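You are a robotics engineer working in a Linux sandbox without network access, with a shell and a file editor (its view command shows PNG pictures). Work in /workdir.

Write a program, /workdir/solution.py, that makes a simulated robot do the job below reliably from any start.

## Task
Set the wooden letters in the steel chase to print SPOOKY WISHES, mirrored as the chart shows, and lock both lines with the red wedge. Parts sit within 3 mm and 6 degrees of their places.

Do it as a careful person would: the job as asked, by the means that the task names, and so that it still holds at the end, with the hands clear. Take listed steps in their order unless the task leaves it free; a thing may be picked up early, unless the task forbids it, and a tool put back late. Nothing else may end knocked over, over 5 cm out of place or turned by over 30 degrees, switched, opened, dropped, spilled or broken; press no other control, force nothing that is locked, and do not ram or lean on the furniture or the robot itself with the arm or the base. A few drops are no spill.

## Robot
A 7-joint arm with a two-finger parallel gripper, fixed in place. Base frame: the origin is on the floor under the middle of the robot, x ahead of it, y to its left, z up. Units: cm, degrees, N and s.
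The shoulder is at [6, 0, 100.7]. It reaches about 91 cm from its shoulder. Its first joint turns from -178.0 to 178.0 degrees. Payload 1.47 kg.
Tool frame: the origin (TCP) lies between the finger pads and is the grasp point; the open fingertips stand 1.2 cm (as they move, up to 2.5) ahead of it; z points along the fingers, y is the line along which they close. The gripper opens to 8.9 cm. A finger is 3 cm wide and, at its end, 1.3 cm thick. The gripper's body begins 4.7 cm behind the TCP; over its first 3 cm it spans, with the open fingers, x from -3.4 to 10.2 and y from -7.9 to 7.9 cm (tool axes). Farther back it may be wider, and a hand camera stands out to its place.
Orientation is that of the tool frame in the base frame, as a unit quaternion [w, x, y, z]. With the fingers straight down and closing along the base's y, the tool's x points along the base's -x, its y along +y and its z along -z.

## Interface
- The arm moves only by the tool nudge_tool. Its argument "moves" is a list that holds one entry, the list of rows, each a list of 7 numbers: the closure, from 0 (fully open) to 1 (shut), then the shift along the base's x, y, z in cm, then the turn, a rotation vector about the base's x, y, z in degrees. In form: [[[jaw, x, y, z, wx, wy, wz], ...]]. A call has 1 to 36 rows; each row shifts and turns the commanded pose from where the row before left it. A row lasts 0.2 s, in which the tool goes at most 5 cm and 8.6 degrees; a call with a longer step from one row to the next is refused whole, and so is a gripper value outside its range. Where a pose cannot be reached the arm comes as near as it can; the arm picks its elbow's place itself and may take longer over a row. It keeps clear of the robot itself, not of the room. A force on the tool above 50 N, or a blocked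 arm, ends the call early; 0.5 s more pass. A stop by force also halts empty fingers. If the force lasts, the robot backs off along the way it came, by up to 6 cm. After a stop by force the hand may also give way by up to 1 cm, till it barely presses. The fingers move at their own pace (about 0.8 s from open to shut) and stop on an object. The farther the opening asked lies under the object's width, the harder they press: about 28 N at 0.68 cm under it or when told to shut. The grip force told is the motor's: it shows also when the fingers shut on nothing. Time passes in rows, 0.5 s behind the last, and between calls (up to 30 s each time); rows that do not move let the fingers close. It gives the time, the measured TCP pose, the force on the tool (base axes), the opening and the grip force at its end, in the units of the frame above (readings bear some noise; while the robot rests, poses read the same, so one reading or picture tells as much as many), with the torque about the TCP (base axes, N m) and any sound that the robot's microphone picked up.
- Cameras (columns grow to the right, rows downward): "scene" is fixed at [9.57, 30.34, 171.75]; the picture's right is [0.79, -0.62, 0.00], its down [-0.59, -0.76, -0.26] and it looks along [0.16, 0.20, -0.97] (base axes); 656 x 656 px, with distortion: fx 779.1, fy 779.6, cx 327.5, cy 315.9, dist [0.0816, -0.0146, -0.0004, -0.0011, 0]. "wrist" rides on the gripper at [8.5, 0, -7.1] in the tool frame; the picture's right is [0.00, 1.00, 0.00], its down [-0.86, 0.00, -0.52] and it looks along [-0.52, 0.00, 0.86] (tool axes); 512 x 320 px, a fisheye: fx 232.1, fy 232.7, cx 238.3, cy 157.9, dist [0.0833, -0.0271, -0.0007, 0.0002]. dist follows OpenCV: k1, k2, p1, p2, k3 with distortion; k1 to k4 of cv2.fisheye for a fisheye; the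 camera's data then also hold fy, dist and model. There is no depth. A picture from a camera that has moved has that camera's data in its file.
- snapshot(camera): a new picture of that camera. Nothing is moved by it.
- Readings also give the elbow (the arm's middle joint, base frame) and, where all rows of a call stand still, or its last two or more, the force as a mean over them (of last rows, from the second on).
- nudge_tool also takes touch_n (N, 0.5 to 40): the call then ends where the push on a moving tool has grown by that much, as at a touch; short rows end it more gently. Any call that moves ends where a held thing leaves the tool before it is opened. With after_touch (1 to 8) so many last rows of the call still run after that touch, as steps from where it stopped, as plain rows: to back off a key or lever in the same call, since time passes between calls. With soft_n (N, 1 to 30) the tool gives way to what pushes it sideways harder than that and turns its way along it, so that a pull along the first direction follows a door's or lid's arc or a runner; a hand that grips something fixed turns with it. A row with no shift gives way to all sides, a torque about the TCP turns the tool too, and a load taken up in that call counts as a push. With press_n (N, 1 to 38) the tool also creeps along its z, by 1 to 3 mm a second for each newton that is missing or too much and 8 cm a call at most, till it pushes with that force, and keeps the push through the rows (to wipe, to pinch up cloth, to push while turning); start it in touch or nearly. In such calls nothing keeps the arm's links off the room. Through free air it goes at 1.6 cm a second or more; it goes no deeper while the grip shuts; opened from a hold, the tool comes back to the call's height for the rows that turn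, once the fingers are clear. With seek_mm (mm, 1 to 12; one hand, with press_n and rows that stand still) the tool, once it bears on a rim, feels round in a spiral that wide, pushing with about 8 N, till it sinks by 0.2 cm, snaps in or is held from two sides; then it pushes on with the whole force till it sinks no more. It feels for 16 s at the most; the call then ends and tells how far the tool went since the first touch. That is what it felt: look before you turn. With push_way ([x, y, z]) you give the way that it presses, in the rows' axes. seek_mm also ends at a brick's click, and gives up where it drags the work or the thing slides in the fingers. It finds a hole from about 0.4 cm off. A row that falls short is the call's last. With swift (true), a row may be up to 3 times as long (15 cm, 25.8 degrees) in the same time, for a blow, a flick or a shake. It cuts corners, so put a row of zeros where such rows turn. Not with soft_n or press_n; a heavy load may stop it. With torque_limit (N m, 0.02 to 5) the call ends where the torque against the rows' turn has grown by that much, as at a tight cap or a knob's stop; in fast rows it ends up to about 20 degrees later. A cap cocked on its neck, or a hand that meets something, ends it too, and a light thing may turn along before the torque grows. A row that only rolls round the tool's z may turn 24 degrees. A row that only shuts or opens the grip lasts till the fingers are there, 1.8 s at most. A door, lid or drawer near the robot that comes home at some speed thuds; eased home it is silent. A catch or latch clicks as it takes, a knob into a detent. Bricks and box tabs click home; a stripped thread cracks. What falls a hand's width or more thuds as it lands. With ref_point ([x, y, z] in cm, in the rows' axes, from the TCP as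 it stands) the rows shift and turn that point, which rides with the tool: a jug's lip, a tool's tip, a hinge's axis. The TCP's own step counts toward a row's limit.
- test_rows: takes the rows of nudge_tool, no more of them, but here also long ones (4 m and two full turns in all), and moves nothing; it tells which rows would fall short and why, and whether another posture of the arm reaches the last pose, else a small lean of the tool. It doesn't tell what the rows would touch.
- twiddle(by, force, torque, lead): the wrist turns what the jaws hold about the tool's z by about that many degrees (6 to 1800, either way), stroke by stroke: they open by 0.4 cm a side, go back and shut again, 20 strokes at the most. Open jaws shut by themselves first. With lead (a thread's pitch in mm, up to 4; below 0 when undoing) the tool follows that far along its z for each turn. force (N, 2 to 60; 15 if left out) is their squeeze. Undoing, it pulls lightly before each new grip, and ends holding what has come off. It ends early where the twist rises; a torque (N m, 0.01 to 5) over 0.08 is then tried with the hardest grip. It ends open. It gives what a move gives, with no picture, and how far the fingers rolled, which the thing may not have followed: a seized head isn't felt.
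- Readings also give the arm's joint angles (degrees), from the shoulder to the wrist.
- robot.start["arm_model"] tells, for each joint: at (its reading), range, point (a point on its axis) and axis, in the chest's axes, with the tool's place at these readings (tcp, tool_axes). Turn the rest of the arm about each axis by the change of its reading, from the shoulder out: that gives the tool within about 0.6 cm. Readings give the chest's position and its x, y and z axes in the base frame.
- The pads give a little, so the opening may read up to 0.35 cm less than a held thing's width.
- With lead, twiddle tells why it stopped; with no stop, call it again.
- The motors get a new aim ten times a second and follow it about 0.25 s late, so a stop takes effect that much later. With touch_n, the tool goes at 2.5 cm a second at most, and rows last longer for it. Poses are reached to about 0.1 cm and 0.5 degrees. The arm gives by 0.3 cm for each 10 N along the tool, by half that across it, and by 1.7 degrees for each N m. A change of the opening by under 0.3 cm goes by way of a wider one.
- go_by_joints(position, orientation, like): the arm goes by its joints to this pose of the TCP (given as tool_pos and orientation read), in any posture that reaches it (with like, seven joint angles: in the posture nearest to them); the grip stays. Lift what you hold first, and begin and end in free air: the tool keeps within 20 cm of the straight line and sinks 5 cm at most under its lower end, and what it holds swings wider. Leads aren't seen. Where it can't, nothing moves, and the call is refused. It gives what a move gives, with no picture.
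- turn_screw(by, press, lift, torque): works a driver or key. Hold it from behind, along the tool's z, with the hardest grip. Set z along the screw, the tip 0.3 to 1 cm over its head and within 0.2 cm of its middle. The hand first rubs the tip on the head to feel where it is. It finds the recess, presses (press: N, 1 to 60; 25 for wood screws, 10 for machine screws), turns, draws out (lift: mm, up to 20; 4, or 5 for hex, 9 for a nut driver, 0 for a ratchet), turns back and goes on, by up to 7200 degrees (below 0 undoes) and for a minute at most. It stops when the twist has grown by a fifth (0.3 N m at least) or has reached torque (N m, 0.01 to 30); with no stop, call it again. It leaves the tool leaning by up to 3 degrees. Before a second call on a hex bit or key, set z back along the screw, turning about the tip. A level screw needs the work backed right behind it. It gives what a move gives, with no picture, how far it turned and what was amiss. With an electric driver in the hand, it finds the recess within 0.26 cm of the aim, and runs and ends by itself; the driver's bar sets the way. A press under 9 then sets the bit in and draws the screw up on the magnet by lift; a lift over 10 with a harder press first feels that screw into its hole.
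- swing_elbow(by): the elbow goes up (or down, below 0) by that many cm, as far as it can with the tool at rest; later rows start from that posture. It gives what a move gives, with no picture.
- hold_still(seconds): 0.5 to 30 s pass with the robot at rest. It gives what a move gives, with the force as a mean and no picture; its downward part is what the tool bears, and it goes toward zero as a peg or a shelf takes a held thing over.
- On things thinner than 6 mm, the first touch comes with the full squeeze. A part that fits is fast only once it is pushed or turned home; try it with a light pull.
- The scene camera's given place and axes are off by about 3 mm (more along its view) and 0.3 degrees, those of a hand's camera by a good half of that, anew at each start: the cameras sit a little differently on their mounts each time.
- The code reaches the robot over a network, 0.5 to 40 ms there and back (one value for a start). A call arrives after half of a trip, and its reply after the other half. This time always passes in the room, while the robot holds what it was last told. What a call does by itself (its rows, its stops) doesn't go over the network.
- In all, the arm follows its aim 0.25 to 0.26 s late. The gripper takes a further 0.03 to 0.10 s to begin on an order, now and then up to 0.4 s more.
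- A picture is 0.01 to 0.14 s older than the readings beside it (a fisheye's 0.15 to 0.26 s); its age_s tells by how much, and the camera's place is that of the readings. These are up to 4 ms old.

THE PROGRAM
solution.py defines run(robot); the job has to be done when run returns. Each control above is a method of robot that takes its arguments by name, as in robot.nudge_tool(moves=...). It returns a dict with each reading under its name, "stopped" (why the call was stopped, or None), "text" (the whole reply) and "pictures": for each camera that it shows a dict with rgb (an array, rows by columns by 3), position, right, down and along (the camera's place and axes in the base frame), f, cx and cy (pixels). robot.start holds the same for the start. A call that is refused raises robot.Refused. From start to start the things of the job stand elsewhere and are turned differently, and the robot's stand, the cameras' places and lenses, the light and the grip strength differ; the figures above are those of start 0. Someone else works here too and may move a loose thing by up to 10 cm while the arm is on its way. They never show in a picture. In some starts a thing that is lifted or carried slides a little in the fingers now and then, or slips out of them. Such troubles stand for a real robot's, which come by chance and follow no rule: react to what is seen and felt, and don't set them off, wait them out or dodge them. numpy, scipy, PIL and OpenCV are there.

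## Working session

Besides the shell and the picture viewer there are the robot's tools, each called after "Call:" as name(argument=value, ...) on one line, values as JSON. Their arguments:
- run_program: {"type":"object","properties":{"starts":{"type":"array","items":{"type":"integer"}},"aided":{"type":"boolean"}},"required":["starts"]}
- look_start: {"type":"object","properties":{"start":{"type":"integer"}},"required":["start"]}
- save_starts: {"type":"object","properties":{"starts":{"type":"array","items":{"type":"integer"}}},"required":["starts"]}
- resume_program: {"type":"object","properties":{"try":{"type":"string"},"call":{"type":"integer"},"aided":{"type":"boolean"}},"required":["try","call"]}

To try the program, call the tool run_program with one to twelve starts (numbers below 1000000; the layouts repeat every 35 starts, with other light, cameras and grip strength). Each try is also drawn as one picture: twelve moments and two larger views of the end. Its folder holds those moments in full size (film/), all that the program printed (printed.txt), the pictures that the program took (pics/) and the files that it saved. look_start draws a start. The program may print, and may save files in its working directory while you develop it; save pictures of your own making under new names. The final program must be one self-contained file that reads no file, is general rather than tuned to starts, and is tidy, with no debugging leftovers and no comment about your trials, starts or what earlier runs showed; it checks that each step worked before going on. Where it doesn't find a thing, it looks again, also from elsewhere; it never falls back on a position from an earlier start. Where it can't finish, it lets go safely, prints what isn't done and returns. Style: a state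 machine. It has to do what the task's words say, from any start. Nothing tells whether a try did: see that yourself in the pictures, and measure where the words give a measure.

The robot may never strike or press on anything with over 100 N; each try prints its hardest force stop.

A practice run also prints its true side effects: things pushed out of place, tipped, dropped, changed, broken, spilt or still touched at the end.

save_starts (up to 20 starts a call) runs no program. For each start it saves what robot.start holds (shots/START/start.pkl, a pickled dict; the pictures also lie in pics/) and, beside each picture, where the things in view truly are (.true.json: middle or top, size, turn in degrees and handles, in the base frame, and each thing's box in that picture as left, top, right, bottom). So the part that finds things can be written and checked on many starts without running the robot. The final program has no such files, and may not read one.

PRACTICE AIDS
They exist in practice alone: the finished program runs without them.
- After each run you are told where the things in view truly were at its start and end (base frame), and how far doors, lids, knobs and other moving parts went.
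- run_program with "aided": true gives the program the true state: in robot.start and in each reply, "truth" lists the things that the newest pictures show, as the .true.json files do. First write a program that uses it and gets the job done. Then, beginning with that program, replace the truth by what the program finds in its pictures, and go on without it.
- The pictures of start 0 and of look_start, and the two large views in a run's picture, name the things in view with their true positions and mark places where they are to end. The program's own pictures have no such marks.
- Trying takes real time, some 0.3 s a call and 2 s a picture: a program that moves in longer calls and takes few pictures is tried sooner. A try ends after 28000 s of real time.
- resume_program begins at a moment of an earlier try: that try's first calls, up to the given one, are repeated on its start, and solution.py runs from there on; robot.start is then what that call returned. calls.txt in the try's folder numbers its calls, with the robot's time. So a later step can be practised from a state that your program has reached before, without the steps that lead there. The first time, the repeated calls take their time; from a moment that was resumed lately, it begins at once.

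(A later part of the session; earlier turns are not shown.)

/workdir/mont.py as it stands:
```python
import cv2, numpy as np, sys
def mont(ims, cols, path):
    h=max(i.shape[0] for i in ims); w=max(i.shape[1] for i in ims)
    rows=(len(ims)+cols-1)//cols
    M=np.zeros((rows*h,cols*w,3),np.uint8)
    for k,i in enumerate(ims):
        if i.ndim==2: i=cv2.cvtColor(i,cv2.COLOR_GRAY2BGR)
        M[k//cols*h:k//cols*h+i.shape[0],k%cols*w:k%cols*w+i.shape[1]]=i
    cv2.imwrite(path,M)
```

View /workdir/v/a.png

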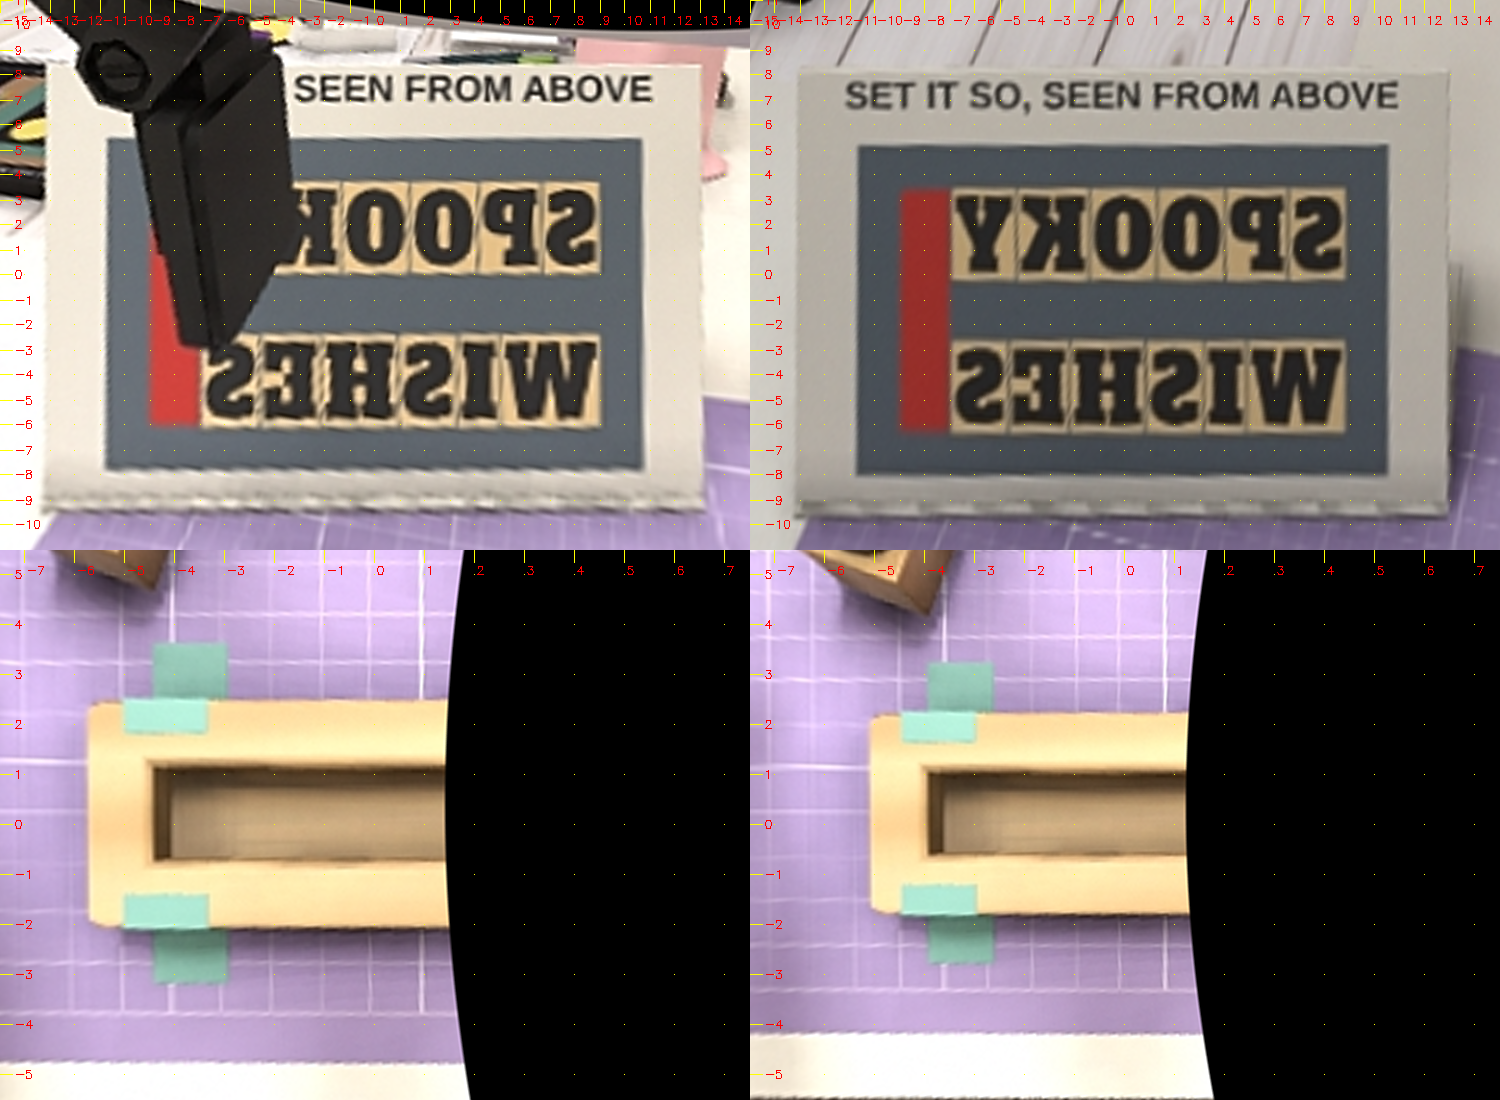

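```bash
cd /workdir && ls && cat src/a_geom.py && cat src/b_things.py
```

```text
blk0.pkl
cam.py
exp
f1.py
f2.py
f3.py
f4.py
f5.py
f6.py
fitgeo.py
g2.py
g3.py
gly0.pkl
gridfit.py
lay.py
lib0.py
mkglyph.py
mont.py
pics
ref0.pkl
runs
shots
solution.py
src
start0
t.py
tv.py
v
import itertools
from dataclasses import dataclass, field

import cv2
import numpy as np
from scipy import ndimage
from scipy.spatial import ConvexHull
from scipy.spatial.transform import Rotation

# ---------------------------------------------------------------- geometry

X, Y, Z = np.eye(3)


def pose(p=(0, 0, 0), rotation=None):
    T = np.eye(4)
    T[:3, 3] = p
    if rotation is not None:
        T[:3, :3] = rotation
    return T


def spin(vector):
    """The turn by a rotation vector in degrees, as a pose."""
    return pose(rotation=Rotation.from_rotvec(np.radians(vector)).as_matrix())


def level(p, yaw):
    return pose(p) @ spin(Z * yaw)


def inv(T):
    return pose(-T[:3, :3].T @ T[:3, 3], T[:3, :3].T)


def carry(T, points):
    return np.asarray(points, float) @ T[:3, :3].T + T[:3, 3]


def turn_of(T):
    return Rotation.from_matrix(T[:3, :3]).as_rotvec(degrees=True)


def yaw_of(T):
    """The heading of a pose whose y axis is about level."""
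    return np.degrees(np.arctan2(-T[0, 1], T[1, 1]))


def wrap(angle, period=360.0):
    return (angle + period / 2) % period - period / 2


def unit(v):
    return v / (np.linalg.norm(v, axis=-1, keepdims=True) + 1e-12)


class Solid:
    """A convex body of one material."""

    def __init__(self, corners, material):
        hull = ConvexHull(corners)
        self.corners = hull.points[hull.vertices]
        self.planes = np.unique(hull.equations.round(6), axis=0)
        self.material = material

    def entry(self, origin, rays):
        """How far each ray runs before it enters the body (inf: it misses)."""
        speed = rays @ self.planes[:, :3].T
        gap = self.planes[:, :3] @ origin + self.planes[:, 3]
        t = -gap / np.where(abs(speed) < 1e-9, 1e-9, speed)
        inward = speed <= -1e-9
        near = np.where(inward, t, -np.inf).max(-1)
        far = np.where(inward, np.inf, t).min(-1)
        return np.where((near < far) & (far > 0), near, np.inf)

    def gap(self, points):
        """A lower bound of each point's distance from the body; below 0 inside it."""
        return (points @ self.planes[:, :3].T + self.planes[:, 3]).max(-1)

    def outline(self, eye, step):
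        """Points on the silhouette seen from eye, and the outward direction at each."""
        middle = self.corners.mean(0)
        sight = unit(self.corners - eye)
        ahead = unit(sight.mean(0))
        side = unit(np.cross(ahead, np.eye(3)[abs(ahead).argmin()]))
        flat = sight @ np.c_[side, np.cross(ahead, side)] / np.maximum(sight @ ahead, 0.02)[:, None]
        ring = self.corners[cv2.convexHull(flat.astype(np.float32), returnPoints=False).ravel()]
        points, outward = [np.zeros((0, 3))], [np.zeros((0, 3))]
        for a, b in zip(ring, np.roll(ring, -1, 0)):
            count = int(np.linalg.norm(b - a) / step)
            if count:
                normal = unit(np.cross(b - a, a - eye))
                points.append(a + (b - a) * (np.arange(count)[:, None] + 0.5) / count)
                outward.append(np.tile(normal * np.sign(normal @ (a - middle)), (count, 1)))
        return np.concatenate(points), np.concatenate(outward)


def box(xs, ys, zs, material, bevel=0.0):
    corners = np.array(list(itertools.product(xs, ys, zs)), float)
    if bevel:
        inward = bevel * np.sign(corners.mean(0) - corners)
        corners = np.concatenate([corners + inward * (1 - axis) for axis in np.eye(3)])
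    return Solid(corners, material)


def placed(T, solids):
    return [(T, solid) for solid in solids]


def cast(scene, eye, targets):
    """The material and distance of the first solid on the way from eye through each target."""
    rays = unit(targets - eye)
    depth = np.full(len(rays), np.inf)
    material = np.full(len(rays), "", dtype="U8")
    for T, solid in scene:
        t = solid.entry(carry(inv(T), eye), rays @ T[:3, :3])
        material[t < depth] = solid.material
        depth = np.minimum(depth, t)
    return material, depth


# ---------------------------------------------------------------- the things on the bench

BENCH_HEIGHT = 75.0

# The chase's frame: x towards the closed end, y towards the upper line, z up from the mat.
LINES = ((2.35, "SPOOKY"), (-2.35, "WISHES"))
HALF_LENGTH, HALF_WIDTH, WALL, BAR = 6.99, 3.8, 1.3, 0.9
BED, RIM = 0.5, 1.65
WEDGE_PLACE = pose([-6.17, 0, BED])

# A block's frame: at the middle of its foot, x across the letter, y towards its head.
WIDTHS = dict(S=1.8, P=1.96, O=2.12, K=2.27, Y=2.03, W=3.1, I=1.33, H=2.37, E=1.89)
BODY, SHOULDER, TYPE_HIGH = 2.8, 2.15, 2.3
WEDGE = "wedge"

# The raised, mirrored letters as seen from above, in hundredths of a cm.
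OUTLINES = {
    "S": "-68,98 -51,110 -26,117 2,118 33,115 55,103 69,81 75,51 71,17 55,-7 33,-22 8,-36 -2,-47 "
         "0,-58 9,-61 18,-56 22,-44 73,-44 73,-101 52,-111 27,-116 -1,-118 -31,-113 -56,-98 "
         "-72,-74 -77,-44 -71,-11 -53,13 -28,29 -3,40 4,49 1,58 -9,60 -18,56 -22,46 -68,46",
    "P": "83,116 83,68 70,68 70,-66 84,-66 84,-116 -16,-116 -16,-66 2,-66 2,-23 -32,-22 -57,-13 "
         "-76,6 -84,31 -84,62 -75,92 -56,110 -27,116 / 2,68 2,19 -7,20 -16,28 -18,45 -16,60 -8,67",
    "O": "25,116 58,107 81,82 90,35 90,-35 81,-82 58,-107 25,-116 -25,-116 -58,-107 -81,-82 "
         "-90,-35 -90,35 -81,82 -58,107 -25,116 / 8,63 16,48 16,-48 8,-63 -8,-63 -16,-48 -16,48 "
         "-8,63",
    "K": "-96,116 -6,116 -6,68 -14,68 21,29 21,68 8,68 8,116 98,116 98,67 85,67 85,-67 97,-67 "
         "97,-118 7,-118 7,-67 18,-67 18,-32 8,-32 -34,-118 -99,-118 -99,-67 -82,-65 -43,24 -84,68 "
         "-96,68",
    "Y": "-87,117 -18,117 -18,68 -22,68 -7,21 8,68 1,68 1,117 86,117 86,69 77,69 32,-37 32,-62 "
         "43,-62 43,-117 -43,-117 -43,-62 -31,-62 -31,-37 -74,69 -87,69",
    "W": "-141,117 -65,117 -65,66 -69,66 -61,-6 -41,117 28,117 48,-6 59,66 50,66 50,117 140,117 "
         "140,66 128,66 93,-117 23,-117 -2,11 -26,-117 -96,-117 -131,66 -141,66",
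    "I": "52,116 52,67 38,67 38,-67 52,-67 52,-116 -52,-116 -52,-67 -38,-67 -38,67 -52,67 -52,116",
    "H": "17,20 17,66 5,66 5,116 104,116 104,68 92,68 92,-68 104,-68 104,-116 5,-116 5,-69 17,-69 "
         "17,-19 -17,-19 -17,-69 -5,-69 -5,-116 -104,-116 -104,-68 -92,-68 -92,68 -104,68 -104,116 "
         "-5,116 -5,66 -17,66 -17,20",
    "E": "-79,116 79,116 79,68 67,68 67,-63 79,-63 79,-117 -79,-117 -79,-21 -26,-21 -26,-63 3,-63 "
         "3,-13 -18,-13 -18,21 3,21 3,69 -26,69 -26,27 -79,27",
}
GLYPHS = {letter: [np.array([pair.split(",") for pair in ring.split()], float) / 100
                   for ring in rings.split("/")] for letter, rings in OUTLINES.items()}


def chase_shape():
    long, wide = HALF_LENGTH + WALL, HALF_WIDTH + WALL
    walls = [((-long, long), (side * HALF_WIDTH, side * wide)) for side in (-1, 1)]
    walls += [((side * HALF_LENGTH, side * long), (-wide, wide)) for side in (-1, 1)]
    walls.append(((-5.17, long), (-BAR, BAR)))
    bed = box((-long + 0.3, long - 0.3), (-wide + 0.3, wide - 0.3), (0, BED), "bed")
    return [bed] + [box(xs, ys, (0, RIM), "steel", 0.09) for xs, ys in walls]


def wedge_shape():
    """The wedge's frame: at the middle of its foot, x across it, y along it."""
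    rings = ((0.31, 3.42, 0.0), (0.79, 3.7, 0.8), (0.79, 3.7, 2.2))
    body = [(i * x, j * y, z) for x, y, z in rings for i in (-1, 1) for j in (-1, 1)]
    return [Solid(body, "red"), box((-0.6, 0.6), (-1.8, 1.8), (2.2, 4.0), "red", 0.08)]


SHAPES = {letter: [box((-w / 2, w / 2), (-BODY / 2, BODY / 2), (0, SHOULDER), "wood", 0.05)]
          for letter, w in WIDTHS.items()}
SHAPES[WEDGE] = wedge_shape()
CHASE = chase_shape()
HOLDER = [box((-1.95, 1.95), (-4.95, 4.95), (0, 1.7), "wood")]

CHART_FACE = pose([0, -3.65, 0]) @ spin(X * 69)
CHART = [
    Solid([(x, y, z) for x in (-13, 13) for y, z in ((-3.65, 0), (2.6, 16.3), (3, 16.3), (4.5, 0))], "card"),
    Solid(carry(CHART_FACE, list(itertools.product((-10.68, 10.68), (1.4, 14.44), (0, 0.03)))), "slate"),
]


def slots(line):
    """The letters of a line with their places in the chase, from the closed end on."""
    y, word = LINES[line]
    ends = HALF_LENGTH - np.cumsum([WIDTHS[letter] for letter in word])
    return [(letter, pose([end + WIDTHS[letter] / 2, y, BED])) for letter, end in zip(word, ends)]


# ---------------------------------------------------------------- the hand (tool frame)

WIDEST, PAD = 8.9, 1.45


def down(p, yaw, pitch=0.0):
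    """A tool pose with the fingers down; a positive pitch raises the camera."""
    return level(p, yaw) @ spin(Y * 180) @ spin(Y * pitch)


def finger_tip(opening):
    """How far the tips stand ahead of the tool's origin: the fingers swing on links."""
    return np.sqrt(5.5 ** 2 - (opening / 2 - 0.92) ** 2) - 3.1


def finger_shape(opening):
    tip = finger_tip(opening)
    profile = ((0, 0.06), (0.2, 0), (0.74, 0), (0, 3.7), (0.92, 3.7))
    return [Solid([(x, side * (opening / 2 + y), tip - back) for x in (-PAD, PAD) for y, back in profile], "finger")
            for side in (-1, 1)]


def link_shape(opening):
    """What carries the fingers, as far as the hand camera sees it."""
    inner, tip = opening / 2, finger_tip(opening)
    solids = [box((-2.6, 2.6), (-5.3, 5.3), (-9, -4.4), "link")]
    for side in (-1, 1):
        profile = ((inner - 0.3, tip - 3.2), (inner + 2.0, tip - 2.7), (inner + 4.0, tip - 5), (inner - 0.3, -5))
        solids.append(Solid([(x, side * y, z) for x in (-1.8, 1.8) for y, z in profile], "link"))
        solids.append(box((-0.9, 1.2), (side * (inner + 0.3), side * (inner + 1.7)), (tip - 4, tip - 1.2), "link"))
        solids.append(box((-1, 1), (side * 5, side * 8.4), (-8, -4.7), "link"))
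    return solids
```

```bash
cd /workdir && cat src/c_view.py src/d_find.py tv.py t.py exp/arm0.py
```

```text
# ---------------------------------------------------------------- pictures

MAT_HUE = (0.105, 0.285)  # the purple mat's log(R/G) and log(B/G) under white light

# For the edge between an inner and an outer material: a mix of R, G, B that rises outwards.
CONTRAST = {
    ("steel", "bed"): (0.3, 0.5, 0.2),
    ("steel", ""): (1.0, -0.3, 0.0),
    ("steel", "wood"): (1.0, 0.0, -1.0),
    ("slate", "card"): (0.3, 0.5, 0.2),
    ("ink", "wood"): (0.7, 0.3, 0.0),
    **{("wood", outer): (-1.0, 0.0, 1.0) for outer in ("", "bed", "steel")},
    **{("red", outer): (-1.0, 1.0, 0.0) for outer in ("", "bed", "steel", "wood")},
    **{("finger", outer): (0.3, 0.5, 0.2) for outer in ("", "bed")},
}


def ramp(x, low, high):
    return np.clip((x - low) / (high - low), 0, 1)


def camera_of(picture):
    axes = np.column_stack([picture["right"], picture["down"], picture["along"]])
    return pose(picture["position"], Rotation.from_matrix(axes).as_matrix())


class View:
    """A picture, white-balanced on the mat, with its camera and the hand that shows in it."""

    def __init__(self, picture, camera, hand=()):
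        self.lens = {key: picture[key] for key in ("f", "fy", "cx", "cy", "dist", "model")}
        self.camera, self.hand = camera, list(hand)
        rgb = np.asarray(picture["rgb"], np.float32)
        smooth = cv2.GaussianBlur(rgb, (0, 0), 0.7) + 6
        a, b = np.log(smooth[..., 0] / smooth[..., 1]), np.log(smooth[..., 2] / smooth[..., 1])
        grey = smooth.mean(2)
        purple = (a + b > 0.24) & (b > 0.1) & (a < 0.45) & (grey > 0.35 * np.percentile(grey, 90))
        cast_a = cast_b = 0.0
        brightness = np.percentile(grey, 75)
        if purple.mean() > 0.01:
            cast_a, cast_b = np.median(a[purple]) - MAT_HUE[0], np.median(b[purple]) - MAT_HUE[1]
            brightness = np.median(grey[purple])
        a, b, grey = a - cast_a, b - cast_b, grey / brightness
        self.rgb = rgb * np.float32(np.exp([-cast_a, 0, -cast_b]) * 150 / brightness)
        red = ramp(a, 0.4, 0.7)
        mat = ramp(a + b, 0.18, 0.3) * ramp(b, 0.1, 0.2) * (1 - red)
        wood = ramp(a - b, 0.2, 0.38) * ramp(-b, 0.1, 0.2) * ramp(grey, 0.15, 0.3) * (1 - red)
        steel = ramp(b - a, 0.1, 0.18) * ramp(-a, 0.0, 0.06) * ramp(grey, 0.15, 0.25)
        plain = (1 - red) * (1 - mat) * (1 - wood)
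        self.colours = dict(red=red, mat=mat, wood=wood, steel=steel, dark=plain * ramp(grey, 0.85, 0.6),
                            pale=plain * (1 - steel) * ramp(grey, 0.6, 0.9))
        border = ndimage.binary_opening(rgb.max(2) < 4, iterations=2)
        self.lit = ndimage.binary_erosion(~border, iterations=3)

    @property
    def eye(self):
        return self.camera[:3, 3]

    def project(self, points):
        x, y, z = np.moveaxis(carry(inv(self.camera), points), -1, 0)
        lens, k = self.lens, self.lens["dist"]
        if lens["model"] == "fisheye":
            radius = np.hypot(x, y) + 1e-9
            angle = np.arctan2(radius, z)
            scale = angle * np.polyval([*k[3::-1], 1], np.minimum(angle, 1.4) ** 2) / radius
        else:
            z = np.maximum(z, 1e-3)
            scale = np.polyval([k[1], k[0], 1], np.minimum((x * x + y * y) / z ** 2, 1)) / z
        return np.stack([lens["f"] * x * scale + lens["cx"], lens["fy"] * y * scale + lens["cy"]], -1)

    @staticmethod
    def read(image, pixels):
        """An image's values at these pixels; 0 outside it."""
        return ndimage.map_coordinates(image, [pixels[..., 1], pixels[..., 0]], output=np.float32, order=1)

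    def sample(self, image, points):
        return self.read(image, self.project(points))

    def pixel_size(self, point):
        return np.linalg.norm(point - self.eye) / self.lens["f"]

    def cover(self, scene):
        """The pixels that these solids fill."""
        mask = np.zeros(self.lit.shape, np.uint8)
        for T, solid in scene:
            ring = cv2.convexHull(np.int32(16 * self.project(carry(T, solid.corners))))
            cv2.fillConvexPoly(mask, ring, 1, shift=4)
        return mask > 0

    def clear(self, scene=()):
        """The pixels that neither the hand nor these solids hide."""
        return self.lit & ~ndimage.binary_dilation(self.cover(self.hand + list(scene)), iterations=2)


def grid(xs, ys, z, step):
    """Level points that fill a rectangle, as rows by columns by 3."""
    axes = [(lo + hi) / 2 + step * (np.arange(n) - (n - 1) / 2)
            for lo, hi in (xs, ys) for n in [int((hi - lo) / step) + 1]]
    x, y = np.meshgrid(*axes)
    return np.stack([x, y, np.full_like(x, z)], -1)


def search(views, marks, around, span, yaws, step, hidden=()):
    """Slides and turns coloured marks over the bench; gives the best pose and the share that agrees.

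    marks holds groups of (colour, points in the thing's frame); each group counts the same.
    """
    reach = int(max(np.hypot(*points[:, :2].T).max() for _, points in marks) / step) + 1
    half = (int(span / step) + reach + 0.25) * step
    clear = [view.clear(hidden) for view in views]
    layers = {}
    for colour, points in marks:
        for z in set(points[:, 2].round(1)):
            plane = carry(around, grid((-half, half), (-half, half), z, step))
            pixels = [view.project(plane) for view in views]
            seen = sum(View.read(mask, at) for mask, at in zip(clear, pixels))
            found = sum(View.read(view.colours[colour] * mask, at) for view, mask, at in zip(views, clear, pixels))
            layers[colour, z] = (found + 0.05) / (seen + 0.2)
    size, best = len(plane) - 2 * reach, (-1.0, None)
    for yaw in yaws:
        score = np.zeros((size, size), np.float32)
        for colour, points in marks:
            cells = np.rint(carry(spin(Z * yaw), points)[:, :2] / step).astype(int) + reach
            for (i, j), z in zip(cells, points[:, 2].round(1)):
                score += layers[colour, z][j:j + size, i:i + size] / (len(points) * len(marks))
        row, column = np.unravel_index(score.argmax(), score.shape)
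        if score[row, column] > best[0]:
            place = step * (np.array([column, row]) - (size - 1) / 2)
            best = (float(score[row, column]), around @ level([*place, 0], yaw))
    return best[1], best[0]


def glyph_edges(letter, eye, step):
    """Points on the border of a raised letter as seen from eye, and the outward direction at each."""
    points, outward = [], []
    for index, ring in enumerate(GLYPHS[letter]):
        sense = np.sign(cv2.contourArea(np.float32(ring), oriented=True)) * (-1 if index else 1)
        for a, b in zip(ring, np.roll(ring, -1, 0)):
            count = int(np.linalg.norm(b - a) / step + 0.3)
            away = sense * np.cross([*(b - a), 0], Z)
            z = SHOULDER if away @ (eye - [*a, SHOULDER]) > 0 else TYPE_HIGH
            normal = unit(np.cross([*(b - a), 0], [*a, z] - eye))
            for k in range(count):
                points.append([*(a + (b - a) * (k + 0.5) / count), z])
                outward.append(normal * np.sign(normal @ away))
    return np.array(points), np.array(outward)


def visible_edges(view, T, solids, letter, others):
    """The edges of a body that should show: points and outward directions in its frame, and colour mixes."""
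    eye, own_eye = view.eye, carry(inv(T), view.eye)
    pixel = view.pixel_size(T[:3, 3])
    scene = placed(T, solids) + list(others) + view.hand
    edges = [(*solid.outline(own_eye, 3 * pixel), solid) for solid in solids]
    points, outward = (np.concatenate([edge[i] for edge in edges]) for i in (0, 1))
    inner = np.concatenate([[solid.material] * len(p) for p, _, solid in edges])
    P, N = carry(T, points), outward @ T[:3, :3].T
    material, depth = cast(scene, eye, np.concatenate([P - 0.02 * N, P + 0.03 * N, P + 2.5 * pixel * N]))
    (within, near, far), depth = material.reshape(3, -1), depth[:len(P)]
    own_depth = np.concatenate([solid.entry(own_eye, unit(p - 0.02 * n - own_eye)) for p, n, solid in edges])
    shows = (within == inner) & (near == far) & (depth > own_depth - 0.01)
    mixes = np.array([CONTRAST.get(pair, (0, 0, 0)) for pair in zip(inner, near)]).reshape(-1, 3) * shows[:, None]
    if letter in GLYPHS and own_eye[2] > TYPE_HIGH + 0.3 * np.linalg.norm(own_eye):
        p, n = glyph_edges(letter, own_eye, 2.5 * pixel)
        shows = cast(scene, eye, carry(T, p))[1] > np.linalg.norm(p - own_eye, axis=1) - 0.1
        points, outward = np.r_[points, p], np.r_[outward, n]
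        mixes = np.r_[mixes, np.outer(shows, CONTRAST["ink", "wood"])]
    keep = mixes.any(1) & (view.sample(view.lit, carry(T, points)) > 0.99)
    return points[keep], outward[keep], mixes[keep]


def edge_offsets(view, P, N, mixes, reach):
    """How many pixels outwards each edge lies in the picture, whether it was found, and pixels to a cm."""
    at = view.project(P)
    along = unit(view.project(P + 0.01 * np.cross(N, unit(P - view.eye))) - at)
    across = along[:, ::-1] * [1, -1]
    scale = ((view.project(P + 0.01 * N) - at) * across).sum(1) / 0.01
    across *= np.sign(scale)[:, None]
    steps = np.arange(-reach - 1, reach + 1.01, 0.25)
    pixels = at[:, None, None] + steps[:, None, None] * across[:, None, None] \
        + np.array([-0.8, 0, 0.8])[:, None] * along[:, None, None]
    profile = sum(view.read(view.rgb[..., c], pixels).mean(2) * mixes[:, c, None] for c in range(3))
    slope = 4 * ndimage.gaussian_filter1d(profile, 2.5, axis=1, order=1)
    peak = slope[:, 4:-4].argmax(1) + 4
    before, top, after = (slope[np.arange(len(P)), peak + k] for k in (-1, 0, 1))
    offset = steps[peak] + 0.25 * np.clip((before - after) / (2 * (before - 2 * top + after) - 1e-9), -1, 1)
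    return offset, (top > 2.0) & (top >= before) & (top >= after), abs(scale)


def fit(views, T, solids, spread, others=(), letter=None, axes=None, reaches=(5, 3, 2, 2)):
    """Moves a body till its edges lie on those in the pictures; gives its pose and the share that do.

    spread is how far it may be off: three shifts (cm) and three turns (degrees), along and about
    the base's axes or the given ones.
    """
    frame = pose(T[:3, 3], None if axes is None else axes[:3, :3])
    own, total, spread = inv(frame) @ T, np.zeros(6), np.maximum(spread, 1e-4)
    share = 0.0
    for turn, reach in enumerate(reaches):
        if turn % 2 == 0:
            edges = [visible_edges(view, T, solids, letter, others) for view in views]
        rows, offsets, count = [np.zeros((0, 6))], [np.zeros(0)], 0
        for view, (points, outward, mixes) in zip(views, edges):
            if len(points):
                P, N = carry(T, points), outward @ T[:3, :3].T
                offset, found, scale = edge_offsets(view, P, N, mixes, reach)
                lever = np.radians(np.cross(P - T[:3, 3], N))
                rows.append((np.c_[N @ frame[:3, :3], lever @ frame[:3, :3]] * scale[:, None])[found])
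                offsets.append(offset[found])
                count += len(points)
        J, miss = np.concatenate(rows) * spread, np.concatenate(offsets)
        if len(miss) < 10:
            return T, 0.0
        change = np.zeros(6)
        for width in np.geomspace(reach / 2, 0.4, 6):
            weighted = J.T / (1 + ((miss - J @ change) / width) ** 2) / 0.7 ** 2
            change = np.linalg.solve(weighted @ J + np.eye(6), weighted @ miss - total / spread)
        total += change * spread
        T = frame @ pose(total[:3]) @ spin(total[3:]) @ own
        share = np.sum(abs(miss - J @ change) < 0.8) / count
    return T, share


# ---------------------------------------------------------------- finding things

def ring(x, y, z, step):
    """Points round a level rectangle with these half sides."""
    inner = grid((-x, x), (-y, y), z, step)
    sides = [inner[0] * [1, 0, 1] + s * y * Y for s in (-1, 1)] + [inner[:, 0] * [0, 1, 1] + s * x * X for s in (-1, 1)]
    return np.concatenate(sides)


def patch(xs, ys, z, step):
    return grid(xs, ys, z, step).reshape(-1, 3)


def on_chart(*patches):
    return carry(CHART_FACE, np.concatenate([patch(xs, ys, 0, 2.0) for xs, ys in patches]))


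CHASE_MARKS = (
    ("steel", ring(7.6, 4.45, RIM, 1.2)),
    ("steel", patch((-4.5, 6.6), (0, 0), RIM, 1.0)),
    ("pale", np.concatenate([patch((-5.5, 5.5), (y, y), 1.0, 1.0) for y, _ in LINES])),
    ("mat", ring(9.8, 6.2, 0.5, 1.5)),
)
CHART_MARKS = (
    ("steel", on_chart(((-9, 9), (2.2, 2.2)), ((-6, 8), (7.8, 7.8)), ((9.8, 9.8), (2.2, 13.4)))),
    ("steel", on_chart(((-9, 9), (13.5, 13.5)), ((-9.9, -9.9), (2.2, 13.4)))),
    ("red", on_chart(((-8, -8), (3.8, 11.9)))),
    ("pale", on_chart(((-11.8, -11.8), (2.2, 13.4)), ((11.8, 11.8), (2.2, 13.4)), ((-10, 10), (0.7, 0.7)))),
)
HOLDER_MARKS = (("wood", ring(1.4, 4.4, 1.7, 0.7)), ("mat", ring(2.9, 5.8, 0.5, 1.0)))
ON_BENCH = (1, 1, 0, 0, 0, 5)


def find_mat(views):
    """The middle and heading of the largest patch of mat within reach, or None."""
    plane = grid((-90, 100), (-95, 95), BENCH_HEIGHT, 1.0)
    purple = np.max([view.sample(view.colours["mat"] * view.lit, plane) for view in views], 0) > 0.6
    purple = ndimage.binary_opening(ndimage.binary_closing(ndimage.binary_opening(purple), iterations=2), iterations=2)
    labels, count = ndimage.label(purple)
    if not count or np.bincount(labels.ravel())[1:].max() < 200:
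        return None
    points = plane[labels == 1 + np.bincount(labels.ravel())[1:].argmax()]
    middle, (length, width), heading = cv2.minAreaRect(np.float32(points[:, :2]))
    return level([*middle, BENCH_HEIGHT], heading + 90 * (length < width))


def find_chase(views, mat):
    T, score = search(views, CHASE_MARKS, mat, 40, range(0, 360, 5), 0.5)
    fits = [fit(views, T @ spin(Z * turn), CHASE, (1, 1, 0.3, 0, 0, 5), reaches=(7, 5, 3, 2)) for turn in (0, 180)]
    T, share = max(fits, key=lambda result: result[1])
    print('chase',round(score,2),[round(f[1],2) for f in fits])
    return T if score > 0.6 and share > 0.5 else None


def find_chart(views, chase):
    T, score = search(views, CHART_MARKS, chase @ pose(Y * 12), 22, range(-60, 61, 4), 0.5)
    T, share = fit(views, T, CHART, ON_BENCH, reaches=(8, 5, 3, 2))
    print('chart',round(score,2),round(share,2))
    return T if score > 0.55 and share > 0.3 else None


def find_holder(views, chase, hidden):
    T, score = search(views, HOLDER_MARKS, chase @ pose(X * 25), 24, range(0, 180, 6), 0.4, hidden)
    print('holder',round(score,2))
    return T if score > 0.6 else None


import pickle,json,time,glob,sys
for f in sorted(glob.glob('src/[a-d]_*.py')): exec(open(f).read())
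from mont import mont
L=lambda p:pickle.load(open(p,'rb'))
def toolof(c):
    q=c['orientation']; return pose(c['tool_pos'],Rotation.from_quat([*q[1:],q[0]]).as_matrix())
def mkview(f,fix=np.eye(4)):
    c=L(f); T=toolof(c); o=c['opening'] or 8.9
    v=View(c,T@fix@inv(T)@camera_of(c),placed(T,finger_shape(o)+link_shape(o))); v.tool=T; v.c=c; v.opening=o; return v
def draw(v,items,z=2,crop=None):
    im=cv2.resize(np.clip(255*(v.rgb[:,:,::-1]/255)**.75,0,255).astype(np.uint8),None,fx=z,fy=z,interpolation=cv2.INTER_CUBIC)
    for T,solids,letter,others in items:
        if T is None: continue
        p,n,m=visible_edges(v,T,solids,letter,others)
        for u in v.project(carry(T,p)): cv2.circle(im,(int((u[0]+.5)*z*16-8),int((u[1]+.5)*z*16-8)),14,(0,255,0),-1,cv2.LINE_AA,4)
    if crop: x,y,w,h=crop; im=im[int(y*z):int((y+h)*z),int(x*z):int((x+w)*z)]
    return im
from tv import *
ims=[];res={}
for s in [1,3,4,5,15,19,20,22,25,26,29,32]:
    t0=time.time()
    c=L(f'shots/{s}/start.pkl')['pictures']['scene']; mat=find_mat([View(c,camera_of(c))])
    vs=[mkview(f'runs/010_start{s}/{n}.pkl') for n in ('s0','s1','s2')]
    C=find_chase(vs,mat); K=find_chart(vs,C); H=find_holder(vs,C,placed(K,CHART))
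    rel=lambda T:(carry(inv(C),T[:3,3]).round(2),round(wrap(yaw_of(T)-yaw_of(C)),1))
    print(s,C[:3,3].round(2),round(yaw_of(C),2),'mat',*rel(mat),'chart',*rel(K),'holder',*rel(H),'gap',[round(float(CHART[0].gap(carry(inv(K)@C,[[u,2.35+8.3,9.2]]))[0]),1) for u in (-5,0,5.5)],round(time.time()-t0,1))
    res[s]=(C,K,H)
    ims.append(draw(vs[1],[(C,CHASE,None,placed(K,CHART)),(K,CHART,None,()),(H,HOLDER,None,())],1))
    ims[-1][~vs[1].clear()]//=2
pickle.dump(res,open('fix010.pkl','wb'))
mont(ims,3,'v/a.png')
import pickle
def down(p, yaw, pitch=0.0):
    return level(p, yaw) @ spin(Y*180) @ spin(Y*pitch)
class Arm:
    def __init__(s, robot):
        s.robot=robot; s.note(robot.start); s.jaw=max(0.,1-s.opening/8.9); s.n=0; s.aim=s.tool.copy()
    def note(s, r):
        s.r=r; q=r['orientation']
        s.tool=pose(r['tool_pos'],Rotation.from_quat([*q[1:],q[0]]).as_matrix()); s.opening=r['opening']; s.force=np.array(r['ft_force'])
    def send(s, rows, tag='', **k):
        for i in range(0,len(rows),36):
            s.note(s.robot.nudge_tool(moves=[[[float(x) for x in r] for r in rows[i:i+36]]],**k))
            if s.r['stopped']: break
        a0=s.aim[:3,3].copy()
        for r in rows:
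            p=s.aim[:3,3]+r[1:4]; s.aim=spin(r[4:])@s.aim; s.aim[:3,3]=p
        if s.r['stopped']:
            d=unit(s.aim[:3,3]-a0); s.aim[:3,3]=a0+d*((s.tool[:3,3]-a0)@d)
        elif np.linalg.norm(s.aim[:3,3]-s.tool[:3,3])>1: s.aim=s.tool.copy()
        r=s.r
        print(tag,'uvz',carry(inv(CH),s.tool[:3,3]).round(2),'err',((s.tool[:3,3]-s.aim[:3,3])@CH[:3,:3]).round(2),'yaw %.1f'%wrap(yaw_of(s.tool)-yaw_of(CH)),'F',(s.force@CH[:3,:3]).round(1),'M',(np.array(r['wrist_torque'])@CH[:3,:3]).round(2),'op',r['opening'],r['grasp_force'],(r['stopped'] or '')[:60],r['time'],[k for k in r if 'sound' in k], r.get('sound',''))
    def rows(s,d,w=(0,0,0),step=4.5):
        d=np.array(d,float); w=np.array(w,float)
        n=int(max(1,np.ceil(np.linalg.norm(d)/step),np.ceil(np.linalg.norm(w)/8)))
        return [[s.jaw,*(d/n),*(w/n)]]*n
    def still(s,n): return [[s.jaw,0,0,0,0,0,0]]*n
    def go(s,G,step=4.5,rest=0,tag='go',**k):
        az=lambda T:np.degrees(np.arctan2(T[1,3],T[0,3]-6))
        un=lambda T:az(T)+(yaw_of(T)-az(T))%360
        dy=un(G)-un(s.tool)
        if abs(dy)>120:
            M=spin(Z*dy/2)@s.aim; M[:3,3]=(s.aim[:3,3]+G[:3,3])/2
            s.go(M,step); return s.go(G,step,rest,tag,**k)
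        s.send(s.rows(G[:3,3]-s.aim[:3,3],turn_of(G@inv(s.aim)),step)+s.still(rest),tag,**k)
    def shift(s,d,w=(0,0,0),step=4.5,rest=0,tag='shift',**k):
        s.send(s.rows(d,w,step)+s.still(rest),tag,**k)
    def grip(s,width):
        s.jaw=float(np.clip(1-width/8.9,0,1)); s.send(s.still(1),'grip')
    def snap(s,name,cam='wrist'):
        l=s.robot.snapshot(camera=cam)
        pic=dict(l['pictures'][cam]); pic.update(tool_pos=s.r['tool_pos'],orientation=s.r['orientation'],opening=s.opening,truth=l.get('truth'))
        pickle.dump(pic,open(name+'.pkl','wb')); return l
CH=level([15.82,66.70,75],-45); U,V=CH[:3,0],CH[:3,1]
WID=dict(s=1.8,p=1.96,o=2.12,k=2.27,y=2.03,w=3.1,i=1.33,h=2.37,e=1.89)
```

```bash
cd /workdir && ls runs runs/008_start0 | head -120; cat exp/e3.py exp/e4.py; cat shots/1/pics/*scene*.true.json | head -60; cat mont.py
```

```text
runs:
002_start1
004_start0
005_start0
006_start0
007_start0
008_start0
009_start0
010_start1
010_start15
010_start19
010_start20
010_start22
010_start25
010_start26
010_start29
010_start3
010_start32
010_start4
010_start5

runs/008_start0:
calls.txt
end0.pkl
end1.pkl
end2.pkl
film
film.png
held0.pkl
held1.pkl
held10.pkl
held11.pkl
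held2.pkl
held3.pkl
held4.pkl
held5.pkl
held6.pkl
held7.pkl
held8.pkl
held9.pkl
hov0.pkl
hov1.pkl
hov10.pkl
hov11.pkl
hov2.pkl
hov3.pkl
hov4.pkl
hov5.pkl
hov6.pkl
hov7.pkl
hov8.pkl
hov9.pkl
in0.pkl
in1.pkl
in10.pkl
in11.pkl
in2.pkl
in3.pkl
in4.pkl
in5.pkl
in6.pkl
in7.pkl
in8.pkl
in9.pkl
out0.pkl
out1.pkl
out10.pkl
out11.pkl
out2.pkl
out3.pkl
out4.pkl
out5.pkl
out6.pkl
out7.pkl
out8.pkl
out9.pkl
pics
pre0.pkl
pre1.pkl
pre10.pkl
pre11.pkl
pre2.pkl
pre3.pkl
pre4.pkl
pre5.pkl
pre6.pkl
pre7.pkl
pre8.pkl
pre9.pkl
printed.txt
solution.py
wheld.pkl
whov.pkl
win.pkl
wout.pkl
wpre.pkl
wpull.pkl
def run(robot):
    a=Arm(robot)
    a.grip(4.0)
    a.go(down([28,62,118],-110,0))
    for p in (30,60,90): a.go(down([28,62,118],-110,p))
    a.shift(Z*0,rest=3); a.snap('A','scene')
    G=a.aim.copy()
    a.send(a.rows([0,0,0],G[:3,2]*90),'roll'); a.shift(Z*0,rest=3); a.snap('B','scene')
    a.grip(1.2)
    a.send(a.rows([0,0,0],-G[:3,2]*90),'roll'); a.shift(Z*0,rest=3); a.snap('C','scene')
    a.grip(8.9); a.snap('D','scene')
def proj(c,P):
    d=np.asarray(P,float)-c['position']
    x=d@c['right']; y=d@c['down']; z=d@c['along']; k=c['dist']
    x,y=x/z,y/z; r2=x*x+y*y; s=1+r2*(k[0]+r2*(k[1]+r2*k[4]))
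    return np.stack([c['f']*x*s+c['cx'],c['fy']*y*s+c['cy']],-1),(z>0)&(r2<1)
def run(robot):
    a=Arm(robot)
    print(a.r['joint angles'],a.r['elbow'])
    if abs(a.r['joint angles'][2])>20:
        r=robot.swing_elbow(by=40); a.note(r); print(r['text']); a.aim=a.tool.copy()
    c=robot.start['pictures']['scene']; lg=np.log(cv2.GaussianBlur(c['rgb'],(0,0),1.5).astype(np.float32)+8); lum=lg.mean(2)
    hi=lum>np.percentile(lum,70); ch=lg-np.median(lg[hi]-lum[hi][:,None],0); A=ch[...,0]-ch[...,1]; B=ch[...,2]-ch[...,1]
    m=((A>.05)&(B>.17)&(B>A)).astype(np.uint8)
    g=np.arange(-95,96.); P=np.stack([*np.meshgrid(g,g),np.full((191,191),75.)],-1)
    uv,ok=proj(c,P); o=cv2.remap(m,uv[...,0].astype(np.float32),uv[...,1].astype(np.float32),cv2.INTER_NEAREST)*ok
    o=cv2.morphologyEx(o.astype(np.uint8),cv2.MORPH_CLOSE,np.ones((5,5)))
    lab,n=ndimage.label(o); Q=P[lab==np.bincount(lab[lab>0]).argmax()][:,:2]
    (cx,cy),(w,h),ang=cv2.minAreaRect(Q.astype(np.float32))
    if w<h: ang+=90
    print('mat',cx,cy,w,h,ang)
    az=np.degrees(np.arctan2(cy,cx-6)); yaw=min((ang+90,ang-90),key=lambda y:abs((y-az)%360-180))
    e=np.array([np.cos(np.radians(ang)),np.sin(np.radians(ang)),0]); C=np.array([cx,cy,0.])
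    if (a.tool[:3,3]-C)@e>0: e=-e
    def view(p,yaw,pitch,name):
        G=down([0,0,0],yaw,pitch); G[:3,3]=p-G[:3,:3]@[8.5,0,-7.1]
        a.go(G,rest=3,tag=name); print(a.r['joint angles']); a.snap(name)
    a.go(down([*a.tool[:2,3],101],yaw_of(a.tool)))
    for i,k in enumerate((-14,0,14)): view(C+k*e+Z*109,yaw,22,'s%d'%i)
    n=np.array([-np.cos(np.radians(yaw)),-np.sin(np.radians(yaw)),0])
    for i,k in enumerate((16,0,-16)): view(C+k*e+Z*103.5-2*n,yaw,15,'t%d'%i)
{"time_s": 0.0, "things": [{"name": "letter s block", "centre": [66.2, 36.9, 76.2], "size": [1.8, 2.8, 2.3], "yaw": -122.0, "tilt": 0, "foot_top_z": [75.0, 77.3], "box": [376, 244, 393, 265]}, {"name": "letter p block", "centre": [40.5, 42.7, 76.2], "size": [2.0, 2.8, 2.3], "yaw": -87.0, "tilt": 0, "foot_top_z": [75.0, 77.3], "box": [359, 368, 375, 391]}, {"name": "letter o block", "centre": [50.9, 48.8, 76.2], "size": [2.1, 2.8, 2.3], "yaw": 150.0, "tilt": 0, "foot_top_z": [75.0, 77.3], "box": [313, 318, 334, 341]}, {"name": "letter o block", "centre": [57.6, 46.9, 76.2], "size": [2.1, 2.8, 2.3], "yaw": 147.0, "tilt": 0, "foot_top_z": [75.0, 77.3], "box": [322, 286, 342, 308]}, {"name": "letter k block", "centre": [46.8, 32.3, 76.2], "size": [2.3, 2.8, 2.3], "yaw": -120.0, "tilt": 0, "foot_top_z": [75.0, 77.3], "box": [418, 331, 438, 356]}, {"name": "letter y block", "centre": [46.7, 60.6, 76.2], "size": [2.0, 2.8, 2.3], "yaw": -7.0, "tilt": 0, "foot_top_z": [75.0, 77.3], "box": [241, 346, 261, 364]}, {"name": "letter w block", "centre": [44.9, 53.0, 76.2], "size": [3.1, 2.8, 2.3], "yaw": 3.0, "tilt": 0, "foot_top_z": [75.0, 77.3], "box": [289, 349, 310, 373]}, {"name": "letter i block", "centre": [44.4, 37.9, 76.2], "size": [1.3, 2.8, 2.3], "yaw": 174.0, "tilt": 0, "foot_top_z": [75.0, 77.3], "box": [386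, 351, 404, 365]}, {"name": "letter s block", "centre": [55.7, 54.9, 76.2], "size": [1.8, 2.8, 2.3], "yaw": 50.0, "tilt": 0, "foot_top_z": [75.0, 77.3], "box": [274, 298, 294, 320]}, {"name": "letter h block", "centre": [47.0, 44.1, 76.2], "size": [2.4, 2.8, 2.3], "yaw": 8.0, "tilt": 0, "foot_top_z": [75.0, 77.3], "box": [344, 336, 364, 357]}, {"name": "letter e block", "centre": [50.8, 37.3, 76.2], "size": [1.9, 2.8, 2.3], "yaw": 40.0, "tilt": 0, "foot_top_z": [75.0, 77.3], "box": [383, 314, 404, 337]}, {"name": "letter s block", "centre": [62.6, 48.6, 76.2], "size": [1.8, 2.8, 2.3], "yaw": 51.0, "tilt": 0, "foot_top_z": [75.0, 77.3], "box": [310, 264, 328, 286]}, {"name": "locking wedge", "centre": [57.4, 40.9, 77.0], "size": [1.6, 7.4, 4.0], "yaw": -50.0, "tilt": 0, "foot_top_z": [75.0, 79.0], "box": [348, 277, 387, 313]}]}import cv2, numpy as np, sys
def mont(ims, cols, path):
    h=max(i.shape[0] for i in ims); w=max(i.shape[1] for i in ims)
    rows=(len(ims)+cols-1)//cols
    M=np.zeros((rows*h,cols*w,3),np.uint8)
    for k,i in enumerate(ims):
        if i.ndim==2: i=cv2.cvtColor(i,cv2.COLOR_GRAY2BGR)
        M[k//cols*h:k//cols*h+i.shape[0],k%cols*w:k%cols*w+i.shape[1]]=i
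    cv2.imwrite(path,M)
```

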